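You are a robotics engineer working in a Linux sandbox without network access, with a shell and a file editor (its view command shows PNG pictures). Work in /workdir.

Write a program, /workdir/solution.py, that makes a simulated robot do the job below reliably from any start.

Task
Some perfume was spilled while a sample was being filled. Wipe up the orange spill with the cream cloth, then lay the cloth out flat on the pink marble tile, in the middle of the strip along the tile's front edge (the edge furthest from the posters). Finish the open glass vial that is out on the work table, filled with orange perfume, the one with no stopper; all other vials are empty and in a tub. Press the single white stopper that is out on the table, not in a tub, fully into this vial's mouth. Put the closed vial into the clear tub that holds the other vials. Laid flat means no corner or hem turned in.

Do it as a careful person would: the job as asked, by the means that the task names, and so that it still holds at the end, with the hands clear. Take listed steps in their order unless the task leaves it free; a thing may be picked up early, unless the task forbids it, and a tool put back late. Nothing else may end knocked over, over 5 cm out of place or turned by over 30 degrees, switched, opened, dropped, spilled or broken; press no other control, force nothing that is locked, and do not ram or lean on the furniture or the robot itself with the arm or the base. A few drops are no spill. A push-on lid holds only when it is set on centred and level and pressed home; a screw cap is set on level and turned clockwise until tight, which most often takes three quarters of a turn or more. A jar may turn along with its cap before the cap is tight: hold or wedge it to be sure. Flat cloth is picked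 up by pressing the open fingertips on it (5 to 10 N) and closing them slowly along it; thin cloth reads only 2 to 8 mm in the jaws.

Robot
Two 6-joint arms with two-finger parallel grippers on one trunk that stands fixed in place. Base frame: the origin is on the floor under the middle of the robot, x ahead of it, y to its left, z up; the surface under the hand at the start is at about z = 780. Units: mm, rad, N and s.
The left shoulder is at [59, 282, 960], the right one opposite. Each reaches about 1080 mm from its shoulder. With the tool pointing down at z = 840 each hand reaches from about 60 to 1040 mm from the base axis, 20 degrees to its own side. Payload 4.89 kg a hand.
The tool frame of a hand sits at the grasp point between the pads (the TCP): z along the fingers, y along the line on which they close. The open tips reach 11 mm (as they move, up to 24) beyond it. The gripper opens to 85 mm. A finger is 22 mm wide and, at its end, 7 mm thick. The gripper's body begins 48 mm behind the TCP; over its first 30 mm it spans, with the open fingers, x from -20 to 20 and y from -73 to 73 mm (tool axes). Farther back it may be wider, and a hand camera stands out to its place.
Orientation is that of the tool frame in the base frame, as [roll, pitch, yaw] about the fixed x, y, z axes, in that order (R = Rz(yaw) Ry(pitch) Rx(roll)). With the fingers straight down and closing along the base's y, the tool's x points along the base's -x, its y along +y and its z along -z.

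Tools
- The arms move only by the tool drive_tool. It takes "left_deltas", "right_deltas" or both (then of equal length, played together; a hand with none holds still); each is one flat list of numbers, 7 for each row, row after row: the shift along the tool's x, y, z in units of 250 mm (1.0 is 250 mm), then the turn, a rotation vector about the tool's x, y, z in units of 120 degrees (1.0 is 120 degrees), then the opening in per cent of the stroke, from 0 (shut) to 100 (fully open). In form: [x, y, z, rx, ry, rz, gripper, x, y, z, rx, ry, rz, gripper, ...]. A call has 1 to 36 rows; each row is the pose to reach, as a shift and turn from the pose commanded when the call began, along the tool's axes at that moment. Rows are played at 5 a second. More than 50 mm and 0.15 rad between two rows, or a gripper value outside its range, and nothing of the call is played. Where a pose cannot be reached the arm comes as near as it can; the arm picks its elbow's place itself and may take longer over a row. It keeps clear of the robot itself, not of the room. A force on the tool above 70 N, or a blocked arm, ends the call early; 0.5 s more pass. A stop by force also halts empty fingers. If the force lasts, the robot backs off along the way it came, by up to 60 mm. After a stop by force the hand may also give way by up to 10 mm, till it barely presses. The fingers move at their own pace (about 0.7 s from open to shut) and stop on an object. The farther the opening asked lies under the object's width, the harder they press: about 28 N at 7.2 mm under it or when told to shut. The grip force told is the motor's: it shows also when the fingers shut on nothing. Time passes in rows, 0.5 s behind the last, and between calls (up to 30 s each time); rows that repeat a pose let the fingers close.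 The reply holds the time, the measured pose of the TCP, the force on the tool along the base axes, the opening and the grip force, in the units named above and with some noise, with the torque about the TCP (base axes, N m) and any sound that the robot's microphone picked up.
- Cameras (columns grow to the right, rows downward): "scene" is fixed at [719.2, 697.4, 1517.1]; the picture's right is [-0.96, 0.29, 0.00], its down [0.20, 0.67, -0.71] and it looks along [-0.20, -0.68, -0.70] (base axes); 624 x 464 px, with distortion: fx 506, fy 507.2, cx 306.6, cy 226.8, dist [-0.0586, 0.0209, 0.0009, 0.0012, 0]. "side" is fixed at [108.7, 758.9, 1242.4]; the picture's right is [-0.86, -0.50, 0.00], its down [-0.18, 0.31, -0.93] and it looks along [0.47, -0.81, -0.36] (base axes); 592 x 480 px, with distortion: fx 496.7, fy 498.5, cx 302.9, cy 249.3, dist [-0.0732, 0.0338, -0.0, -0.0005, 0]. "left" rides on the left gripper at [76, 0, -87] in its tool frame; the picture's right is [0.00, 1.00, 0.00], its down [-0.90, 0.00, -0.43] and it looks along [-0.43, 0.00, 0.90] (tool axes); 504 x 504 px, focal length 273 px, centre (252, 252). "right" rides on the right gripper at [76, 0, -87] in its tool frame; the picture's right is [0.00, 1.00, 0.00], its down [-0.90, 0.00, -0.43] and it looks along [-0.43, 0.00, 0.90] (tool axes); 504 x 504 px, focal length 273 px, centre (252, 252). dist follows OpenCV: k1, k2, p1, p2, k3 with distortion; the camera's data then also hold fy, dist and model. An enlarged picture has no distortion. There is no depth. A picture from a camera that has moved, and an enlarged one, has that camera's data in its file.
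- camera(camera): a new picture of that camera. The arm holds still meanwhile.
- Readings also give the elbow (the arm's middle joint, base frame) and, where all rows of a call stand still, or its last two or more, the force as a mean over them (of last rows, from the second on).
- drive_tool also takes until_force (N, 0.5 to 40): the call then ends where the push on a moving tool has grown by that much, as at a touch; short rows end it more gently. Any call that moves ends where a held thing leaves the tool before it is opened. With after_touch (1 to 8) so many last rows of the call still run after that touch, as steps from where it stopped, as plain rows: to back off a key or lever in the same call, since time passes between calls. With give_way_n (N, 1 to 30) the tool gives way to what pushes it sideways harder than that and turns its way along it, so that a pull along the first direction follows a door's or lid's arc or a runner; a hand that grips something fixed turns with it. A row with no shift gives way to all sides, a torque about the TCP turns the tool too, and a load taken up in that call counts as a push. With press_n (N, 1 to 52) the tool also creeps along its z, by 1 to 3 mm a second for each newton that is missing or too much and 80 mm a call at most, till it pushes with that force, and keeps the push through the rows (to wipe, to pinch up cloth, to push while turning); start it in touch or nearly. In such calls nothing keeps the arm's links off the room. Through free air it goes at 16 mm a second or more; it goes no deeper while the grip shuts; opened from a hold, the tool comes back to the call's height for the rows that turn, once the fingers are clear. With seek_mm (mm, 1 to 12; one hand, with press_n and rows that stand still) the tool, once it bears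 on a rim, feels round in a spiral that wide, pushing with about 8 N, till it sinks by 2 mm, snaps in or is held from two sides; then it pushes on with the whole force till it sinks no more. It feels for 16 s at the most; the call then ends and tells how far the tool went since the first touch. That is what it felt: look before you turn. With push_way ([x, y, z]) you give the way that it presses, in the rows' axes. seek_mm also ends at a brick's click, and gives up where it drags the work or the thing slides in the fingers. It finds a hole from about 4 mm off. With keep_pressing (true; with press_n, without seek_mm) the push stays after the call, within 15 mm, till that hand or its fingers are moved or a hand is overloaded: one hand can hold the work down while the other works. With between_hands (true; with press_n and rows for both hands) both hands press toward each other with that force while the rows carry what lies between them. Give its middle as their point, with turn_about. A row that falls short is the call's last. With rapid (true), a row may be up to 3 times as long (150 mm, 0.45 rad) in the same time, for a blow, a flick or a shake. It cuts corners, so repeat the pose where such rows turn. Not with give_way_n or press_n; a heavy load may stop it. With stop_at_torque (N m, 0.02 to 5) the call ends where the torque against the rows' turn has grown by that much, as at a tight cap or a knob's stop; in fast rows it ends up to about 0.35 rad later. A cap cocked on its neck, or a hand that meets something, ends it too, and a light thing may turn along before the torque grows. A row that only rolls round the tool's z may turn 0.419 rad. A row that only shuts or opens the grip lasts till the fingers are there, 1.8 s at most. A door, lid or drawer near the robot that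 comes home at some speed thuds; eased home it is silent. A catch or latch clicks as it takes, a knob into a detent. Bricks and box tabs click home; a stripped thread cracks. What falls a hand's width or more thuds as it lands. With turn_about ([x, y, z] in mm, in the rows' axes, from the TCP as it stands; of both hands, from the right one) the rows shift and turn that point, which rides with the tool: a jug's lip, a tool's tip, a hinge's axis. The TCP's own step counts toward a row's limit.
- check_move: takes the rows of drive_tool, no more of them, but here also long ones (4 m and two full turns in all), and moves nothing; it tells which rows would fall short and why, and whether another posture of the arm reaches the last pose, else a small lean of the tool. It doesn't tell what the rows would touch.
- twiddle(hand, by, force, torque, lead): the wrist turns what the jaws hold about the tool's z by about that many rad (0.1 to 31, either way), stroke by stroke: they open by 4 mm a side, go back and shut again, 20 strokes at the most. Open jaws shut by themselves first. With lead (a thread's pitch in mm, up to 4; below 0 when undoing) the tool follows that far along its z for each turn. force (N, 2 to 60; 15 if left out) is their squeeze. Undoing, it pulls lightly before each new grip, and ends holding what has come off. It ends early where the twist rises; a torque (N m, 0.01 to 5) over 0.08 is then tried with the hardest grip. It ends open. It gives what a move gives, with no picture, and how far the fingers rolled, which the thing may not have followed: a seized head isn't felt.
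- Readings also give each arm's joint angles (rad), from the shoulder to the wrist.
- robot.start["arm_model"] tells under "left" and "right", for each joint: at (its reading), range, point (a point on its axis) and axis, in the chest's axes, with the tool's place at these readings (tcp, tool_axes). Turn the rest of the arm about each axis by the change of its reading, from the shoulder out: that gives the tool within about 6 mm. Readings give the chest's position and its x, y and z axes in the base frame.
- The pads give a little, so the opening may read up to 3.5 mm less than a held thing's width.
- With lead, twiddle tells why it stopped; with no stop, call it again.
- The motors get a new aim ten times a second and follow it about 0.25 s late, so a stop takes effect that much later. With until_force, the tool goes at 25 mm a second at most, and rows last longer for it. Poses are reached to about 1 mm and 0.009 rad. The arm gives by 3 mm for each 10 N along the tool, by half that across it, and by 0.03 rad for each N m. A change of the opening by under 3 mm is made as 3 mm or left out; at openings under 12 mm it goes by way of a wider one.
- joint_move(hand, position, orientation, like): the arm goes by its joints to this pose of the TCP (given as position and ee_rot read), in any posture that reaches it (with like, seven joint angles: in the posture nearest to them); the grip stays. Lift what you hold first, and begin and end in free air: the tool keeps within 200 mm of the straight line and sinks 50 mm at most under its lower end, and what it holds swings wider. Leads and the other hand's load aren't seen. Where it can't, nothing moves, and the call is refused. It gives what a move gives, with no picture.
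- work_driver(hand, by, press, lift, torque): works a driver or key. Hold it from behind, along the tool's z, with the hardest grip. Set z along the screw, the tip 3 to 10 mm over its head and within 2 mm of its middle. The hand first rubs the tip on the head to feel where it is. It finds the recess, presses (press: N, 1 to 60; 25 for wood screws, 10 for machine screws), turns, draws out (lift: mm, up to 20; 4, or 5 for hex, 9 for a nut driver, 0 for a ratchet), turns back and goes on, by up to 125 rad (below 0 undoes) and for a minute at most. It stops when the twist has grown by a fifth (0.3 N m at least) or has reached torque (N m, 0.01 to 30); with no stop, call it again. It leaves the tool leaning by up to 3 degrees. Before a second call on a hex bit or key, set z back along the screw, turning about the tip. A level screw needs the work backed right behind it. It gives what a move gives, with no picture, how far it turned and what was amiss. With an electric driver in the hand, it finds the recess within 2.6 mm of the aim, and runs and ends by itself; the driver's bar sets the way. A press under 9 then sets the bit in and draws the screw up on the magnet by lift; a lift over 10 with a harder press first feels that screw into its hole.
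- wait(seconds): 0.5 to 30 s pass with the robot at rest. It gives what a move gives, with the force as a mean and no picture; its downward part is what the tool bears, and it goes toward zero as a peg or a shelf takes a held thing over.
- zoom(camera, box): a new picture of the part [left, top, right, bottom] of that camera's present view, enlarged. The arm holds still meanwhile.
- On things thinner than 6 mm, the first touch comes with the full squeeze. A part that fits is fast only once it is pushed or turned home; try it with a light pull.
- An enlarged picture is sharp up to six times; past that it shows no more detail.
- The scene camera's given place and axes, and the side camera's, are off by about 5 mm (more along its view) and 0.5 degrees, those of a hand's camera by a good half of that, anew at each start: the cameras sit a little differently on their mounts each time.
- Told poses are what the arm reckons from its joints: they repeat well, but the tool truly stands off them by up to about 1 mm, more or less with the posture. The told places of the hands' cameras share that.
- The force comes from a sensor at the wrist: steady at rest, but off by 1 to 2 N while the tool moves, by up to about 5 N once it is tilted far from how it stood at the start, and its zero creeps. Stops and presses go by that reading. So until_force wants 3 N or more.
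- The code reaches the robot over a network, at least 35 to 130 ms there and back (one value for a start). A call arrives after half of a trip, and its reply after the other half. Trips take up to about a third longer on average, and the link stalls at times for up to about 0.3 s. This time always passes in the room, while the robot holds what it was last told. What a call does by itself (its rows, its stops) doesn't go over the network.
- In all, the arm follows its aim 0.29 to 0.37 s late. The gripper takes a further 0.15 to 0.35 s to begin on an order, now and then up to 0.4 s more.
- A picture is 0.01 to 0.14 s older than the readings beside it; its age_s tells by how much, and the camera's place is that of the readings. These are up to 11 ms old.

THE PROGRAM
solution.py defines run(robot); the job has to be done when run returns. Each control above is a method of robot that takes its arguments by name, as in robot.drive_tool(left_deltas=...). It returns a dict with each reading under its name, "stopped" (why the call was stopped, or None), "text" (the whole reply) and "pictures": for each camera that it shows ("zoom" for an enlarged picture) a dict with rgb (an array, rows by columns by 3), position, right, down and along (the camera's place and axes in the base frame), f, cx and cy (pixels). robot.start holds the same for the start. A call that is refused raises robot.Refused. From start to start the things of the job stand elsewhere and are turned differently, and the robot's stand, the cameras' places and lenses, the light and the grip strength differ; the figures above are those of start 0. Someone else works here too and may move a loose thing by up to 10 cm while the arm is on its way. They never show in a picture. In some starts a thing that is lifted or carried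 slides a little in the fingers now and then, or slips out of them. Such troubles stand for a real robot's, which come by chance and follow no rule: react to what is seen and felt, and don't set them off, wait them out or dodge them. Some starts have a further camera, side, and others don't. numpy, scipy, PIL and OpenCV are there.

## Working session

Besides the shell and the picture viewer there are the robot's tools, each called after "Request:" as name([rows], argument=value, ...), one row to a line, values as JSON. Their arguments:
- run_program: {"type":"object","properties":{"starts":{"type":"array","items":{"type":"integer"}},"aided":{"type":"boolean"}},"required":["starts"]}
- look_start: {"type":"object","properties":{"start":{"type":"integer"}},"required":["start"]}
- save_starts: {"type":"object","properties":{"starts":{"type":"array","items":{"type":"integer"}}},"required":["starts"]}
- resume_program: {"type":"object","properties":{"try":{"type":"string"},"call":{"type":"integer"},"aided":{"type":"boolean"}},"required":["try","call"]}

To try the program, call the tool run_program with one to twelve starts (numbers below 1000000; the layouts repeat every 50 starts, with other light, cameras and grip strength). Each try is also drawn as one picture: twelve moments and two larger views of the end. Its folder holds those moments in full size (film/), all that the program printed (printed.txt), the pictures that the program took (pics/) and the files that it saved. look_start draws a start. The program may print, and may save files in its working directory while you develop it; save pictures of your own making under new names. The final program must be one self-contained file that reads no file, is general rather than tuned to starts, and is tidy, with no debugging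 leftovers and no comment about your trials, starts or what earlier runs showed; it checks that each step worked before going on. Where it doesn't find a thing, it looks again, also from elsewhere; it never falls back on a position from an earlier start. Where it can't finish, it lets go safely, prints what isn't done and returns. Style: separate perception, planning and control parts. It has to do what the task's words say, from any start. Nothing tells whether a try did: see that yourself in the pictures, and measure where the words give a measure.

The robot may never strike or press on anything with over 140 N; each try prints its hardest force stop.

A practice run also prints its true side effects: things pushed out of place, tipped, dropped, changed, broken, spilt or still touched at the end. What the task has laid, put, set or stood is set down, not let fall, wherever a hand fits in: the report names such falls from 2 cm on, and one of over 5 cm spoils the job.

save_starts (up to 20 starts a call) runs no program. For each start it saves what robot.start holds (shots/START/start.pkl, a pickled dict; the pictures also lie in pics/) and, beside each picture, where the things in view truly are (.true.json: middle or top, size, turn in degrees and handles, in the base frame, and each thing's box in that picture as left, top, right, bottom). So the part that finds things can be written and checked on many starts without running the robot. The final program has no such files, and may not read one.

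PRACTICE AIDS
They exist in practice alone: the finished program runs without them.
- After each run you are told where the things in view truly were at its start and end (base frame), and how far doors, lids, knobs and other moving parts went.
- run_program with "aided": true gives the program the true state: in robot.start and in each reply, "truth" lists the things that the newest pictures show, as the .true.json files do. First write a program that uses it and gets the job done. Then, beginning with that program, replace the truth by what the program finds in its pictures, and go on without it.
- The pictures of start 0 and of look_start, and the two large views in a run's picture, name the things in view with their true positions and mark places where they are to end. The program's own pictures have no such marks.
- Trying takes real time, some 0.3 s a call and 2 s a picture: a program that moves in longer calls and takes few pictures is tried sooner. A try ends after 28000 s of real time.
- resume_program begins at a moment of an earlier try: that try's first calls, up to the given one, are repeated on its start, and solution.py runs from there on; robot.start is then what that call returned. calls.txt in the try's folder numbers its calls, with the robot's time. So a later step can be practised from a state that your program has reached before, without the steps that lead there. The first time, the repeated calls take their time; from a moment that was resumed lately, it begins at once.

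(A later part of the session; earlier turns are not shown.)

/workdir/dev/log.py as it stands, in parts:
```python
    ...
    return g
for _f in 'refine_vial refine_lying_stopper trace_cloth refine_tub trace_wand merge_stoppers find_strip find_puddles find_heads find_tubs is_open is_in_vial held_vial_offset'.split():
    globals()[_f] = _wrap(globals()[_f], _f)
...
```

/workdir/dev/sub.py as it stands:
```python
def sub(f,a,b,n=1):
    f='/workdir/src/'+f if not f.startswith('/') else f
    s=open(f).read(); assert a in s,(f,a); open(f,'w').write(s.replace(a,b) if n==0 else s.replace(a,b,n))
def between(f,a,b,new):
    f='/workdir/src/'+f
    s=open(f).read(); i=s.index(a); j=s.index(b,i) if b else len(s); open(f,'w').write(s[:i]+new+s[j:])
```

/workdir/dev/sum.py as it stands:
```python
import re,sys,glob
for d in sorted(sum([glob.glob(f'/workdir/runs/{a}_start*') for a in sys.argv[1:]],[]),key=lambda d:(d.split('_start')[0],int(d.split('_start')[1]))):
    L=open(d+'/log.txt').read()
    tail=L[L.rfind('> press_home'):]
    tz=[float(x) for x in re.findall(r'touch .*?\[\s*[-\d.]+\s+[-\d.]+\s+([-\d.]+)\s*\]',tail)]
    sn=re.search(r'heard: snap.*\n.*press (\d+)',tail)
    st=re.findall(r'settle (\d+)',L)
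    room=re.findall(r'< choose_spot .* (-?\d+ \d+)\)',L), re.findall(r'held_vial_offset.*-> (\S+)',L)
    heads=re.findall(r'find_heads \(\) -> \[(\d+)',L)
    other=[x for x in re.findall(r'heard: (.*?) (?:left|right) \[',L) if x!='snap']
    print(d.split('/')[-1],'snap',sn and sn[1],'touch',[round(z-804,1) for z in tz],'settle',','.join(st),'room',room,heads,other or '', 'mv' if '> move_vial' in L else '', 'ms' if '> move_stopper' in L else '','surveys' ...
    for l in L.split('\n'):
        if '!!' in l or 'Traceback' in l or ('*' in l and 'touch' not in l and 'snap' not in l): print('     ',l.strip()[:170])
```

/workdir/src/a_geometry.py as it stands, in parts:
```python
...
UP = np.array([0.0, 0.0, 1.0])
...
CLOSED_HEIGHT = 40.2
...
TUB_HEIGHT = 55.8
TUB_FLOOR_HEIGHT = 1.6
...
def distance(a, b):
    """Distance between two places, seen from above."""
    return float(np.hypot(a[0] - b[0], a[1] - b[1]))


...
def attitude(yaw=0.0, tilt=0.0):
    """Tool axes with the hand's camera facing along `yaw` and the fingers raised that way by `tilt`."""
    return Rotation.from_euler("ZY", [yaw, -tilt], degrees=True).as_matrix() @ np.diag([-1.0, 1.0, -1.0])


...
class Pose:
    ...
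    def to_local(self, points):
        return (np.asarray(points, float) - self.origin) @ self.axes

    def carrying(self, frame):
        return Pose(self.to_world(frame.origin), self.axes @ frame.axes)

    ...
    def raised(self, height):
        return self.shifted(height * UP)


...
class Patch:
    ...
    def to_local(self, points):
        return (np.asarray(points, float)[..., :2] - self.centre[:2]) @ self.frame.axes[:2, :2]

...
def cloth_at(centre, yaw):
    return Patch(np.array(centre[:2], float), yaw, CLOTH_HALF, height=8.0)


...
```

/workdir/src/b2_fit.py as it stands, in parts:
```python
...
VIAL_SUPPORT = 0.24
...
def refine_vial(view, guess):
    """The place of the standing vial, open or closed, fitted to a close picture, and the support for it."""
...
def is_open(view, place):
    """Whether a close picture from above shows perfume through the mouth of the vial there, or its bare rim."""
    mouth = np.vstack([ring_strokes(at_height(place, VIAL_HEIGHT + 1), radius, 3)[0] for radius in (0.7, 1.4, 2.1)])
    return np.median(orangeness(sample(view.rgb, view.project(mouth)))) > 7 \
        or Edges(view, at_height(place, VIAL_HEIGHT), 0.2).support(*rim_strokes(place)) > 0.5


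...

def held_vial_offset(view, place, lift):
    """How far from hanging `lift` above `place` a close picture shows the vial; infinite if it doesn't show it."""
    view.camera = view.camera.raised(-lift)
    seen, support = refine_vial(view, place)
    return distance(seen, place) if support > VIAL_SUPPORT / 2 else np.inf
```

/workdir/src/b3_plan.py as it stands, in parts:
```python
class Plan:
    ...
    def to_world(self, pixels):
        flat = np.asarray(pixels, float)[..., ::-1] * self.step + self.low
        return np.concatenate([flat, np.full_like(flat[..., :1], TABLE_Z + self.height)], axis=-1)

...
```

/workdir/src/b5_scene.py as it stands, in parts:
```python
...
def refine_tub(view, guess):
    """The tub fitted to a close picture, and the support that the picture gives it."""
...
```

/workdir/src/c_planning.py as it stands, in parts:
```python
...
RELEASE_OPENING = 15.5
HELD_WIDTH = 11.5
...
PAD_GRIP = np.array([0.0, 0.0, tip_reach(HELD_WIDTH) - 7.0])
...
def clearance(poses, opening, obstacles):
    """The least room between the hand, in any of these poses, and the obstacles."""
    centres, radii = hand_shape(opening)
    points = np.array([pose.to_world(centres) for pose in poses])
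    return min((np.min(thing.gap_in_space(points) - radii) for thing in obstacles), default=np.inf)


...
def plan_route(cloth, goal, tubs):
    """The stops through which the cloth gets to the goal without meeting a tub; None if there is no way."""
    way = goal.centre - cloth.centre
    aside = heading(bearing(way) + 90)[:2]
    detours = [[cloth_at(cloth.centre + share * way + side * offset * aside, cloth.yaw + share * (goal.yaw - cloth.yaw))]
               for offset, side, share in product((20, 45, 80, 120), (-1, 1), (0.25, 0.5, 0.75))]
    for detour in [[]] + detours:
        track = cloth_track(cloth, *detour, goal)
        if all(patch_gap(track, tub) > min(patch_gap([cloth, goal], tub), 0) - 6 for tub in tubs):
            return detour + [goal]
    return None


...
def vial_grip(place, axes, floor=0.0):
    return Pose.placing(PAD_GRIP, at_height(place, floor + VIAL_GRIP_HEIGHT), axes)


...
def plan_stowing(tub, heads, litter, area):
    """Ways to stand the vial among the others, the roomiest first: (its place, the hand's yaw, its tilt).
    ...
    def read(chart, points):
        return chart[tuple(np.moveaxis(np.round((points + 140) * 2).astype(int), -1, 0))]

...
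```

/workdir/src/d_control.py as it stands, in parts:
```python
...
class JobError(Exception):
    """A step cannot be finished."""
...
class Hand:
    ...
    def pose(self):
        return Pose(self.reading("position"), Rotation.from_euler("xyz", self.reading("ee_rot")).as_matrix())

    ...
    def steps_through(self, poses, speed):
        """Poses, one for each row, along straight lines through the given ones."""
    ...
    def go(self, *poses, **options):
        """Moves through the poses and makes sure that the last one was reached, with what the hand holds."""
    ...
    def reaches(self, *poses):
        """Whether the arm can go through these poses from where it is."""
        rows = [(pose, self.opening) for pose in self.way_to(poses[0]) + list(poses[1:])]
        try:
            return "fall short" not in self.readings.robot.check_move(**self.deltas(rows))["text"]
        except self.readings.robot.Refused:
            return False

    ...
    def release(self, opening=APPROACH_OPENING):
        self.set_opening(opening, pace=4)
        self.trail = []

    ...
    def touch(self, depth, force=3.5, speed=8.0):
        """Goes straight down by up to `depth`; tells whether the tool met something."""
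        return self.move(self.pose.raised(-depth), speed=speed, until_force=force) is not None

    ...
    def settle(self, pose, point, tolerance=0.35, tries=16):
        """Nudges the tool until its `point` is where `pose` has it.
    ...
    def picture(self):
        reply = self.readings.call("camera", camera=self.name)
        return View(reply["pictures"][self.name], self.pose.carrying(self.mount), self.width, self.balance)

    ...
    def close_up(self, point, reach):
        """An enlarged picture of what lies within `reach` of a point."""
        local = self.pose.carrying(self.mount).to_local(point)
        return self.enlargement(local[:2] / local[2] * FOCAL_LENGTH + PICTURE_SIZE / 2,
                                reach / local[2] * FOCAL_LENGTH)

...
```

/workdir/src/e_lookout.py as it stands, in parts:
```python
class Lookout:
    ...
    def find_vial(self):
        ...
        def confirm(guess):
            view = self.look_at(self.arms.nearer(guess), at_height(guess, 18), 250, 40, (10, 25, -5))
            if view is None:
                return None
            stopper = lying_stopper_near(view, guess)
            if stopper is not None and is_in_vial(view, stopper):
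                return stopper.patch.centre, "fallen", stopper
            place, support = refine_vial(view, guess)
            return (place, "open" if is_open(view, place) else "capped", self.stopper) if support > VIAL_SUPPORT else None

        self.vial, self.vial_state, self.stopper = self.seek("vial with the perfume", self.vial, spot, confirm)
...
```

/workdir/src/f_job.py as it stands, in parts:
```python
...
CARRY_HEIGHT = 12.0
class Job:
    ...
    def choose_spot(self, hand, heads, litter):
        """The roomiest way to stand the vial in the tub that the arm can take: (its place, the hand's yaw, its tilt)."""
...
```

```bash
cd /workdir && cat -n src/f_job.py
```

```text
     1	# ======================================================================================
     2	# The job
     3	# ======================================================================================
     4	
     5	STOPPER_GRIP_OPENING = 6.0
     6	VIAL_GRIP_OPENING = 8.5
     7	CARRY_HEIGHT = 12.0
     8	
     9	
    10	class Job:
    11	    """The steps of the job. Each looks afresh at what it needs, so that it can simply be tried again."""
    12	
    13	    def __init__(self, robot):
    14	        self.arms = Arms(robot)
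    15	        self.scene = Lookout(self.arms)
    16	        self.spill = None
    17	        self.pressed = False
    18	
    19	    @property
    20	    def stopper_fast(self):
    21	        return self.pressed and not self.arms.readings.heard("pop")
    22	
    23	    def attempt(self, step, tries):
    24	        for remaining in reversed(range(tries)):
    25	            try:
    26	                return step()
    27	            except JobError:
    28	                self.arms.let_go()
    29	                if not remaining:
    30	                    raise
    31	
    32	    def look_round(self):
    33	        self.scene.calibrate()
    34	        self.scene.find_tile()
    35	        self.scene.find_vial()
    36	        self.scene.find_stopper()
    37	
    38	    def finish(self):
    39	        for hand in self.arms:
    40	            self.arms.park(hand)
    41	
    42	    # Gripping, and making room
    43	
    44	    def free_yaw(self, hand, poses_at, preferred):
    45	        """The yaw nearest to the preferred one at which the hand has room in the poses `poses_at(yaw)`."""
    46	        others = self.scene.tubs + ([self.scene.stopper.patch] if self.scene.vial_state == "open" else [])
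    47	        for yaw in yaws_near(preferred):
    48	            poses = poses_at(yaw)
    49	            if clearance(poses, APPROACH_OPENING, others) > 4 and hand.reaches(poses[0], poses[-1]):
    50	                return yaw
    51	        raise JobError("the hand has no room round the vial")
    52	
    53	    def hover_over_vial(self, hand, pose):
    54	        """Comes just above the vial, turned as in this pose, and sees exactly where it stands."""
    55	        corners = pose.to_world([[side * PAD_HALF_WIDTH, 0, tip_reach(APPROACH_OPENING)] for side in (-1, 1)])
    56	        hand.travel(pose.raised(TABLE_Z + CLOSED_HEIGHT + 14 - corners[:, 2].min()), opening=APPROACH_OPENING)
    57	        place, support = refine_vial(hand.close_up(at_height(self.scene.vial, 20), 26), self.scene.vial)
    58	        if support < VIAL_SUPPORT:
    59	            raise JobError("the vial no longer stands where it was seen")
    60	        self.scene.vial = place
    61	
    62	    def grip_vial(self, hand, pose_at):
    63	        """Grips the standing vial in the pose `pose_at(place)`."""
    64	        self.hover_over_vial(hand, pose_at(self.scene.vial))
    65	        pose = pose_at(self.scene.vial)
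    66	        hand.go(pose.raised(hand.pose.origin[2] - pose.origin[2] - 8), pose, speed=25, until_force=5, rest=1)
    67	        hand.settle(pose, PAD_GRIP, 0.6)
    68	        hand.grasp("vial", VIAL_GRIP_OPENING)
    69	
    70	    def grip_stopper(self, pose_of):
    71	        """Grips the lying stopper in the pose `pose_of(stopper)`; returns how it sits in the hand."""
    72	        scene, hand = self.scene, self.arms.use(self.arms.right)
    73	        hand.travel(pose_of(scene.stopper).raised(18), opening=APPROACH_OPENING)
    74	        stopper, support = refine_lying_stopper(hand.close_up(scene.stopper.point(16), 26), scene.stopper)
    75	        if support < 0.3:
    76	            raise JobError("the stopper no longer lies where it was seen")
    77	        scene.stopper, pose = stopper, pose_of(stopper)
    78	        hand.go(pose.raised(6), speed=25, until_force=5, rest=1)
    79	        hand.settle(pose.raised(6), PAD_CORNER, 0.5)
    80	        hand.touch(9)
    81	        hand.grasp("stopper", STOPPER_GRIP_OPENING)
    82	        return stopper.to_local(hand.pose)
    83	
    84	    def carry_low(self, hand, goal):
    85	        """Takes what the hand holds to the goal just above the table, and sets it down."""
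    86	        hand.go(hand.pose.raised(5), speed=20)
    87	        hand.go(goal.raised(5), speed=50, rest=1)
    88	        hand.touch(6)
    89	        hand.release()
    90	        hand.go(hand.pose.raised(50), speed=80)
    91	
    92	    def move_vial(self, room):
    93	        """Stands the vial where it leaves the wanted room: a list of (patches, gap) pairs."""
    94	        def pinch(place, yaw):
    95	            return tips_at(place, 11, HELD_WIDTH, attitude(yaw))
    96	
    97	        scene = self.scene
    98	        scene.find_vial()
    99	        room = room + [(scene.tubs, 80), ([scene.stopper.patch], 100), ([scene.cloth], 40)]
   100	        spot = parking_spot(vial_at(scene.vial), room, scene.tubs + [scene.stopper.patch], scene.cloth, scene.area)
   101	        if spot is None:
   102	            raise JobError("there is no room to move the vial to")
   103	        hand = self.arms.nearer(scene.vial)
   104	        yaw = self.free_yaw(hand, lambda yaw: [pinch(place, yaw) for place in np.linspace(scene.vial, spot, 12)],
   105	                            wrap(bearing(spot - scene.vial) + 90, 180.0))
   106	        self.grip_vial(hand, lambda place: pinch(place, yaw))
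   107	        self.carry_low(hand, pinch(spot, yaw))
   108	        scene.vial = spot
   109	        scene.find_vial()
   110	
   111	    def move_stopper(self, room):
   112	        """Lays the stopper where it leaves the wanted room, with its wand turned toward the robot."""
   113	        scene, hand = self.scene, self.arms.right
   114	        scene.find_stopper()
   115	        room = room + [(scene.standing, 95), ([scene.cloth], 45)]
   116	        spot = parking_spot(scene.stopper.patch, room, scene.standing, scene.cloth, scene.area)
   117	        if spot is None:
   118	            raise JobError("there is no room to move the stopper to")
   119	        for yaw, turn in stopper_turns(scene.stopper):
   120	            laid_yaw = bearing(scene.stopper.axis) + turn
   121	            laid = Stopper.lying(at_height(spot, 0) - heading(laid_yaw) * STOPPER_LENGTH / 2, laid_yaw)
   122	            poses = pinch_on_head(scene.stopper, yaw), pinch_on_head(laid, yaw + turn)
   123	            if clearance(poses, APPROACH_OPENING, scene.standing) > 0 and hand.reaches(*poses):
   124	                break
   125	        else:
   126	            raise JobError("the hand has no room round the stopper")
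   127	        self.grip_stopper(lambda stopper: pinch_on_head(stopper, yaw + wrap(bearing(stopper.axis) - yaw, 180.0)))
   128	        self.carry_low(hand, poses[1])
   129	        scene.stopper = laid
   130	        scene.find_stopper()
   131	
   132	    # The cloth
   133	
   134	    def draw_cloth(self, goal):
   135	        """Draws the flat cloth straight over the table to the goal, pressing it down with the open fingertips."""
   136	        scene, hand = self.scene, self.arms.use(self.arms.right)
   137	        poses = plan_pull(scene.cloth, goal, scene.standing)
   138	        if poses is None:
   139	            raise JobError("the hand has no room over the cloth")
   140	        hand.travel(poses[0].raised(45), opening=CLOTH_OPENING)
   141	        cloth, support, _ = trace_cloth(hand.picture(), scene.cloth)
   142	        if support < 0.25 or distance(cloth.centre, scene.cloth.centre) > 12:
   143	            raise JobError("the cloth no longer lies where it was seen")
   144	        hand.go(poses[0].raised(12), speed=80)
   145	        if not hand.touch(16, speed=15):
   146	            raise JobError("the fingertips did not meet the cloth")
   147	        hand.press(8, 3)
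   148	        sunk = hand.pose.origin[2] - poses[0].origin[2]
   149	        stopped = hand.play([(pose.raised(sunk), CLOTH_OPENING) for pose in poses[1:] + poses[-1:]], press_n=8)
   150	        scene.cloth = goal
   151	        hand.move(hand.pose.raised(30), speed=60)
   152	        if stopped:
   153	            raise JobError(f"the cloth was held up ({stopped})")
   154	        scene.find_cloth()
   155	
   156	    def bring_cloth(self, goal, *later):
   157	        """Gets the cloth to the goal, first moving the vial and the stopper off its way there and to later stops."""
   158	        scene = self.scene
   159	        stops = plan_route(scene.cloth, goal, scene.tubs)
   160	        if stops is None:
   161	            raise JobError("a tub stands in the cloth's way")
   162	        track = cloth_track(scene.cloth, *stops, *later)
   163	        if scene.vial_state == "open":
   164	            if patch_gap(track, vial_at(scene.vial)) < 15:
   165	                self.move_vial([(track, 40)])
   166	            if patch_gap(track, scene.stopper.patch) < 8:
   167	                self.move_stopper([(track, 45)])
   168	        for stop in stops:
   169	            self.draw_cloth(stop)
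   170	
   171	    def wipe(self):
   172	        scene = self.scene
   173	        scene.find_cloth()
   174	        if self.spill is None:
   175	            self.spill = scene.find_spill()
   176	        puddles = [self.spill]
   177	        for _ in range(4):
   178	            middle = (puddles[0].min(axis=0) + puddles[0].max(axis=0))[:2] / 2
   179	            over = squared(scene.cloth, middle + 8 * heading(bearing(middle - scene.cloth.centre))[:2], scene.strip)
   180	            self.bring_cloth(over, squared(over, scene.strip.centre, scene.strip))
   181	            self.bring_cloth(squared(scene.cloth, scene.strip.centre, scene.strip))
   182	            puddles = scene.puddles_near(self.spill)
   183	            if not puddles:
   184	                return
   185	        raise JobError("some perfume is still on the table")
   186	
   187	    def lay_cloth(self, tolerance=5.0):
   188	        scene = self.scene
   189	        for _ in range(4):
   190	            turned_in = scene.find_cloth()
   191	            goal = squared(scene.cloth, scene.strip.centre, scene.strip)
   192	            if distance(scene.cloth.centre, goal.centre) < tolerance and abs(scene.cloth.yaw - goal.yaw) < tolerance:
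   193	                if turned_in > 9:
   194	                    raise JobError("a part of the cloth is turned in")
   195	                return
   196	            self.bring_cloth(goal)
   197	        raise JobError("the cloth does not come to lie in the middle of the strip")
   198	
   199	    def check_cloth(self):
   200	        self.lay_cloth(tolerance=10.0)
   201	
   202	    # The stopper
   203	
   204	    def stance_for_stopper(self):
   205	        """How the right hand holds the stopper over the vial, and where the left one watches from."""
   206	        left, right = self.arms
   207	        for _ in range(2):
   208	            for axes, low, watch in insertion_stances(self.scene.vial, self.scene.tubs)[:12]:
   209	                if right.reaches(low.raised(40), low) and left.reaches(watch):
   210	                    return axes, watch
   211	            self.move_vial([([vial_at(self.scene.vial)], 40)])
   212	        raise JobError("the hands have no room round the vial")
   213	
   214	    def take_stopper(self, along=0.7):
   215	        """Takes the lying stopper at a slant, `along` mm from the top of its head; returns how it sits in the hand."""
   216	        scene, hand = self.scene, self.arms.use(self.arms.right)
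   217	        for _ in range(3):
   218	            scene.find_stopper()
   219	            pose = pinch_at_slant(scene.stopper, along)
   220	            facing = abs(wrap(bearing(scene.stopper.axis) + 180)) < 105
   221	            if facing and clearance([pose], APPROACH_OPENING, scene.standing) > 5 and hand.reaches(pose):
   222	                return self.grip_stopper(lambda stopper: pinch_at_slant(stopper, along))
   223	            self.move_stopper([])
   224	        raise JobError("the stopper cannot be reached")
   225	
   226	    def measure_over_vial(self, held):
   227	        """With both cameras: where the vial stands and how the stopper sits in the right hand."""
   228	        scene, right = self.scene, self.arms.right
   229	        views = [hand.close_up(at_height(scene.vial, 42), 48) for hand in (right, self.arms.left)]
   230	        places, supports = zip(*(refine_vial(view, scene.vial) for view in views))
   231	        if min(supports) < VIAL_SUPPORT:
   232	            raise JobError("the vial no longer stands where it was seen")
   233	        scene.vial = cross_bearings(views, places)
   234	        for view, place in zip(views, places):
   235	            view.camera = view.camera.shifted(np.r_[scene.vial - place, 0])
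   236	        traces, supports = zip(*(trace_wand(view, held.to_world(right.pose)) for view in views))
   237	        if min(supports) < 0.3:
   238	            raise JobError("the stopper's wand was not seen in the fingers")
   239	        return merge_stoppers(views, traces).to_local(right.pose)
   240	
   241	    def set_stopper(self):
   242	        """Stands the stopper in the vial's mouth."""
   243	        scene, (left, right) = self.scene, self.arms
   244	        axes, watch = self.stance_for_stopper()
   245	        held = self.take_stopper()
   246	        right.go(right.pose.raised(30), speed=50)
   247	        right.travel(over_vial(held, axes, scene.vial, STOPPER_LENGTH, VIAL_HEIGHT + 14), height=120, speed=120)
   248	        left.travel(watch)
   249	        for attempt in range(5):
   250	            held = self.measure_over_vial(held)
   251	            hanging = held.to_world(right.pose)
   252	            if attempt and distance(hanging.point(STOPPER_LENGTH), scene.vial) < 1.2 \
   253	                    and angle_between(hanging.axis, -UP) < 3:
   254	                break
   255	            right.go(over_vial(held, axes, scene.vial, STOPPER_LENGTH, VIAL_HEIGHT + 13), speed=40, rest=1)
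   256	        else:
   257	            raise JobError("the stopper could not be lined up with the vial")
   258	        poised = over_vial(held, axes, scene.vial, PLUG_END, VIAL_HEIGHT + 1.5)
   259	        right.go(poised.raised(STOPPER_LENGTH - PLUG_END + 3), poised, speed=25, until_force=4, rest=1)
   260	        right.settle(poised, held.point(PLUG_END), 0.25)
   261	        right.touch(5, force=3, speed=5)
   262	        self.withdraw(right)
   263	
   264	    def withdraw(self, hand):
   265	        """Lets go of the stopper's head and backs the slanting hand away from it."""
   266	        hand.release(24)
   267	        hand.go(hand.pose.shifted(-40 * hand.pose.axes[:, 2] + 20 * UP), speed=50)
   268	
   269	    def stand_vial_up(self):
   270	        """Stands the fallen vial up. It is taken by its stopper, in the way that a loose stopper is."""
   271	        scene, hand = self.scene, self.arms.right
   272	        self.move_stopper([])
   273	        lying = self.take_stopper(along=3.0).to_world(hand.pose)
   274	        yaw, place = bearing(lying.axis), lying.patch.centre
   275	        held = Stopper(lying.top, heading(yaw)).to_local(hand.pose)
   276	        upright = over_vial(held, attitude(yaw + 180, STOPPER_PICK_TILT + 90), place, CLOSED_HEIGHT, 0.0)
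   277	        hand.go(hand.pose.raised(25), upright.raised(10), upright.raised(6), speed=40, rest=1)
   278	        hand.touch(9, force=3, speed=5)
   279	        self.withdraw(hand)
   280	        scene.vial = place
   281	
   282	    def press_home(self, hand, pose):
   283	        """Presses the stopper home with the shut fingertips; `pose` has them on its head when it is home."""
   284	        def touch_head():
   285	            hand.touch(hand.pose.origin[2] - pose.origin[2] + 2.5, speed=4)
   286	            return hand.pose.origin[2] - pose.origin[2]
   287	
   288	        readings = self.arms.readings
   289	        hand.set_opening(0.0)
   290	        hand.go(pose.raised(8), speed=25, until_force=4, rest=1)
   291	        hand.settle(pose.raised(8), SHUT_TIPS, 0.5)
   292	        if touch_head() < -1.7:
   293	            raise JobError("there is no stopper in the vial")
   294	        readings.sounds.clear()
   295	        for force in (10, 18, 24, 30):
   296	            hand.press(force, 6)
   297	            if readings.heard("snap"):
   298	                break
   299	        hand.go(pose.raised(4), speed=15)
   300	        self.pressed = readings.heard("snap") or touch_head() < 0.5
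   301	        hand.go(pose.raised(25), speed=40)
   302	        if not self.stopper_fast:
   303	            raise JobError("the stopper does not go fully in")
   304	
   305	    def close_vial(self):
   306	        scene = self.scene
   307	        scene.find_vial()
   308	        if scene.vial_state == "fallen":
   309	            self.stand_vial_up()
   310	            scene.find_vial()
   311	        if scene.vial_state == "open":
   312	            self.set_stopper()
   313	            scene.find_vial()
   314	        if scene.vial_state != "capped":
   315	            raise JobError("the vial does not stand with the stopper in its mouth")
   316	        hand = self.arms.nearer(scene.vial)
   317	        yaw = self.free_yaw(hand, lambda yaw: [on_head(scene.vial, yaw)], outward_yaw(hand.name, scene.vial))
   318	        self.hover_over_vial(hand, on_head(scene.vial, yaw))
   319	        self.press_home(hand, on_head(scene.vial, yaw))
   320	
   321	    # The tub
   322	
   323	    def choose_spot(self, hand, heads, litter):
   324	        """The roomiest way to stand the vial in the tub that the arm can take: (its place, the hand's yaw, its tilt)."""
   325	        beyond = []
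   326	        for place, yaw, tilt in plan_stowing(self.scene.tub, heads, litter, self.scene.area):
   327	            if any(distance(place, other[0]) < 12 and abs(yaw - other[1]) < 20 and tilt == other[2] for other in beyond):
   328	                continue
   329	            goal = vial_grip(place, attitude(yaw, tilt), TUB_FLOOR_HEIGHT)
   330	            if hand.reaches(goal.raised(TUB_HEIGHT + 12), goal):
   331	                return place, yaw, tilt
   332	            beyond.append((place, yaw, tilt))
   333	        raise JobError("the hand cannot reach a free spot in the tub")
   334	
   335	    def check_held_vial(self, hand):
   336	        grip = hand.pose.to_world(PAD_GRIP)
   337	        view = hand.close_up(grip - 15 * UP, 28)
   338	        if held_vial_offset(view, grip[:2], grip[2] - TABLE_Z - VIAL_GRIP_HEIGHT) > 2.2:
   339	            raise JobError("the vial has slid in the fingers")
   340	        if not self.stopper_fast:
   341	            raise JobError("the stopper has come loose")
   342	
   343	    def lower_into_tub(self, hand, goal):
   344	        """Carries the gripped vial low up to the tub and over its rim, and stands it on its floor."""
   345	        scene = self.scene
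   346	        hand.go(hand.pose.raised(CARRY_HEIGHT), speed=30)
   347	        way = hand.steps_through([goal.raised(CARRY_HEIGHT)], 50)
   348	        hand.go([hand.pose, *takewhile(lambda pose: clearance([pose], HELD_WIDTH, scene.tubs) > 20, way)][-1], speed=60)
   349	        self.check_held_vial(hand)
   350	        above = goal.raised(TUB_HEIGHT + 10)
   351	        hand.go(hand.pose.raised(above.origin[2] - hand.pose.origin[2]), speed=60)
   352	        hand.go(above, speed=25, until_force=5, rest=1)
   353	        tub, support = refine_tub(hand.picture(), scene.tub)
   354	        if support < 0.4 or distance(tub.to_world(scene.tub.to_local(goal.origin)), goal.origin) > 3:
   355	            raise JobError("the tub no longer stands where it was seen")
   356	        self.check_held_vial(hand)
   357	        hand.go(goal.raised(CLOSED_HEIGHT + 8), speed=40, rest=1)
   358	        hand.settle(goal.raised(CLOSED_HEIGHT + 8), PAD_GRIP, 0.5)
   359	        hand.go(goal.raised(15), speed=25, until_force=4, rest=1)
   360	        hand.settle(goal.raised(15), PAD_GRIP, 0.6, tries=3)
   361	        hand.touch(19)
   362	        if not hand.holding:
   363	            raise JobError("the vial slipped out of the fingers")
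   364	        hand.release(RELEASE_OPENING)
   365	        hand.go(hand.pose.raised(20), speed=20)
   366	
   367	    def stow_vial(self):
   368	        scene = self.scene
   369	        if not self.pressed:
   370	            raise JobError("the vial is not closed")
   371	        heads, litter = scene.find_tub()
   372	        scene.find_vial()
   373	        if scene.tub.gap(scene.vial) < 0:
   374	            return
   375	        if scene.vial_state != "capped" or not self.stopper_fast:
   376	            self.close_vial()
   377	        hand = self.arms.nearer(scene.tub.centre)
   378	        place, yaw, tilt = self.choose_spot(hand, heads, litter)
   379	        grip_yaw = self.free_yaw(hand, lambda turn: [vial_grip(scene.vial, attitude(turn, tilt))],
   380	                                 outward_yaw(hand.name, scene.vial))
   381	        self.grip_vial(hand, lambda vial: vial_grip(vial, attitude(grip_yaw, tilt)))
   382	        self.lower_into_tub(hand, vial_grip(place, attitude(yaw, tilt), TUB_FLOOR_HEIGHT))
   383	        scene.vial = place
   384	        if not self.stopper_fast and not tilt:
   385	            self.press_home(hand, on_head(place, yaw).raised(TUB_FLOOR_HEIGHT))
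   386	        if not scene.sees_head_at(hand, place):
   387	            raise JobError("the vial does not stand in the tub")
   388	
   389	
   390	def run(robot):
   391	    job = Job(robot)
   392	    try:
   393	        job.attempt(job.look_round, 2)
   394	    except JobError as error:
   395	        print(f"Nothing is done: {error}.")
   396	        return
   397	    steps = (("wipe up the spill", job.wipe), ("lay the cloth flat on the tile", job.lay_cloth),
   398	             ("close the vial", job.close_vial), ("put the vial into the tub", job.stow_vial),
   399	             ("leave the cloth flat on the tile", job.check_cloth), ("take the hands away", job.finish))
   400	    for name, step in steps:
   401	        try:
   402	            job.attempt(step, 5)
   403	        except JobError as error:
   404	            print(f"Not done: {name} ({error}).")
   405	    if job.pressed and not job.stopper_fast:
   406	        print("Not done: keep the vial closed (its stopper has come loose).")
```

```bash
cd /workdir && cat > /tmp/ed1.py <<'EOF'
exec(open('/workdir/dev/sub.py').read())
between('b2_fit.py','def held_vial_offset',None,'')
s=open('/workdir/src/b2_fit.py').read().rstrip('\n')+'\n\n\n'
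open('/workdir/src/b2_fit.py','w').write(s)
between('f_job.py','    def choose_spot','    def stow_vial','''    def choose_spot(self, hand, heads, litter):
        """The roomiest way to stand the vial in the tub that the arm can take: (place, the hand's yaw, its tilt)."""
        beyond = []
        for place, yaw, tilt in plan_stowing(self.scene.tub, heads, litter, self.scene.area):
            if any(distance(place, far[0]) < 12 and abs(yaw - far[1]) < 20 and tilt == far[2] for far in beyond):
                continue
            goal = vial_grip(place, attitude(yaw, tilt), TUB_FLOOR_HEIGHT)
            if hand.reaches(goal.raised(TUB_HEIGHT + 12), goal):
                return place, yaw, tilt
            beyond.append((place, yaw, tilt))
        raise JobError("the hand cannot reach a free spot in the tub")

    def held_vial_place(self, hand):
        """Where the vial would stand if the hand were back where it gripped it."""
        view = hand.close_up(hand.pose.to_world(PAD_GRIP) - 15 * UP, 28)
        view.camera = hand.trail[0].carrying(hand.mount)
        place, support = refine_vial(view, self.scene.vial)
        if support < VIAL_SUPPORT / 2:
            raise JobError("the vial does not hang upright in the fingers")
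        return place

    def check_held_vial(self, hand, gripped_at):
        if distance(self.held_vial_place(hand), gripped_at) > 2.0:
            raise JobError("the vial has slid in the fingers")
        if not self.stopper_fast:
            raise JobError("the stopper has come loose")

    def lower_into_tub(self, hand, goal):
        """Carries the gripped vial low up to the tub and over its rim, and stands it on its floor."""
        scene, gripped_at = self.scene, self.held_vial_place(hand)
        hand.go(hand.pose.raised(CARRY_HEIGHT), speed=30)
        way = hand.steps_through([goal.raised(CARRY_HEIGHT)], 50)
        hand.go([hand.pose, *takewhile(lambda pose: clearance([pose], HELD_WIDTH, scene.tubs) > 20, way)][-1], speed=60)
        self.check_held_vial(hand, gripped_at)
        above = goal.raised(TUB_HEIGHT + 10)
        hand.go(hand.pose.raised(above.origin[2] - hand.pose.origin[2]), speed=60)
        hand.go(above, speed=25, until_force=5, rest=1)
        tub, support = refine_tub(hand.picture(), scene.tub)
        if support < 0.4 or distance(tub.to_world(scene.tub.to_local(goal.origin)), goal.origin) > 3:
            raise JobError("the tub no longer stands where it was seen")
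        self.check_held_vial(hand, gripped_at)
        hand.go(goal.raised(CLOSED_HEIGHT + 8), speed=40, rest=1)
        hand.settle(goal.raised(CLOSED_HEIGHT + 8), PAD_GRIP, 0.5)
        hand.go(goal.raised(15), speed=25, until_force=4, rest=1)
        hand.settle(goal.raised(15), PAD_GRIP, 0.6, tries=3)
        hand.touch(19)
        if not hand.holding:
            raise JobError("the vial slipped out of the fingers")
        hand.release(RELEASE_OPENING)
        hand.go(hand.pose.raised(20), speed=20)

''')
sub('c_planning.py','''    detours = [[cloth_at(cloth.centre + share * way + side * offset * aside, cloth.yaw + share * (goal.yaw - cloth.yaw))]
''','''    detours = [[cloth_at(cloth.centre + share * way + side * offset * aside, cloth.yaw + share * turn)]
''')
sub('c_planning.py','''    way = goal.centre - cloth.centre
    aside''','''    way, turn = goal.centre - cloth.centre, goal.yaw - cloth.yaw
    aside''')
sub('e_lookout.py','''            return (place, "open" if is_open(view, place) else "capped", self.stopper) if support > VIAL_SUPPORT else None
''','''            if support < VIAL_SUPPORT:
                return None
            return place, "open" if is_open(view, place) else "capped", self.stopper
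''')
EOF
python3 /tmp/ed1.py
sed -i 's/ is_in_vial held_vial_offset/ is_in_vial/' dev/log.py
sed -i "s/held_vial_offset.\*-> (\\\\S+)/< held_vial_place (.*)/" dev/sum.py; grep -n held_vial dev/sum.py
bash dev/make.sh dev/log.py; awk 'length>120{print FILENAME": "FNR}' src/*.py
```

```text
8:    room=re.findall(r'< choose_spot .* (-?\d+ \d+)\)',L), re.findall(r'< held_vial_place (.*)',L)
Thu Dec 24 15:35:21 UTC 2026
```

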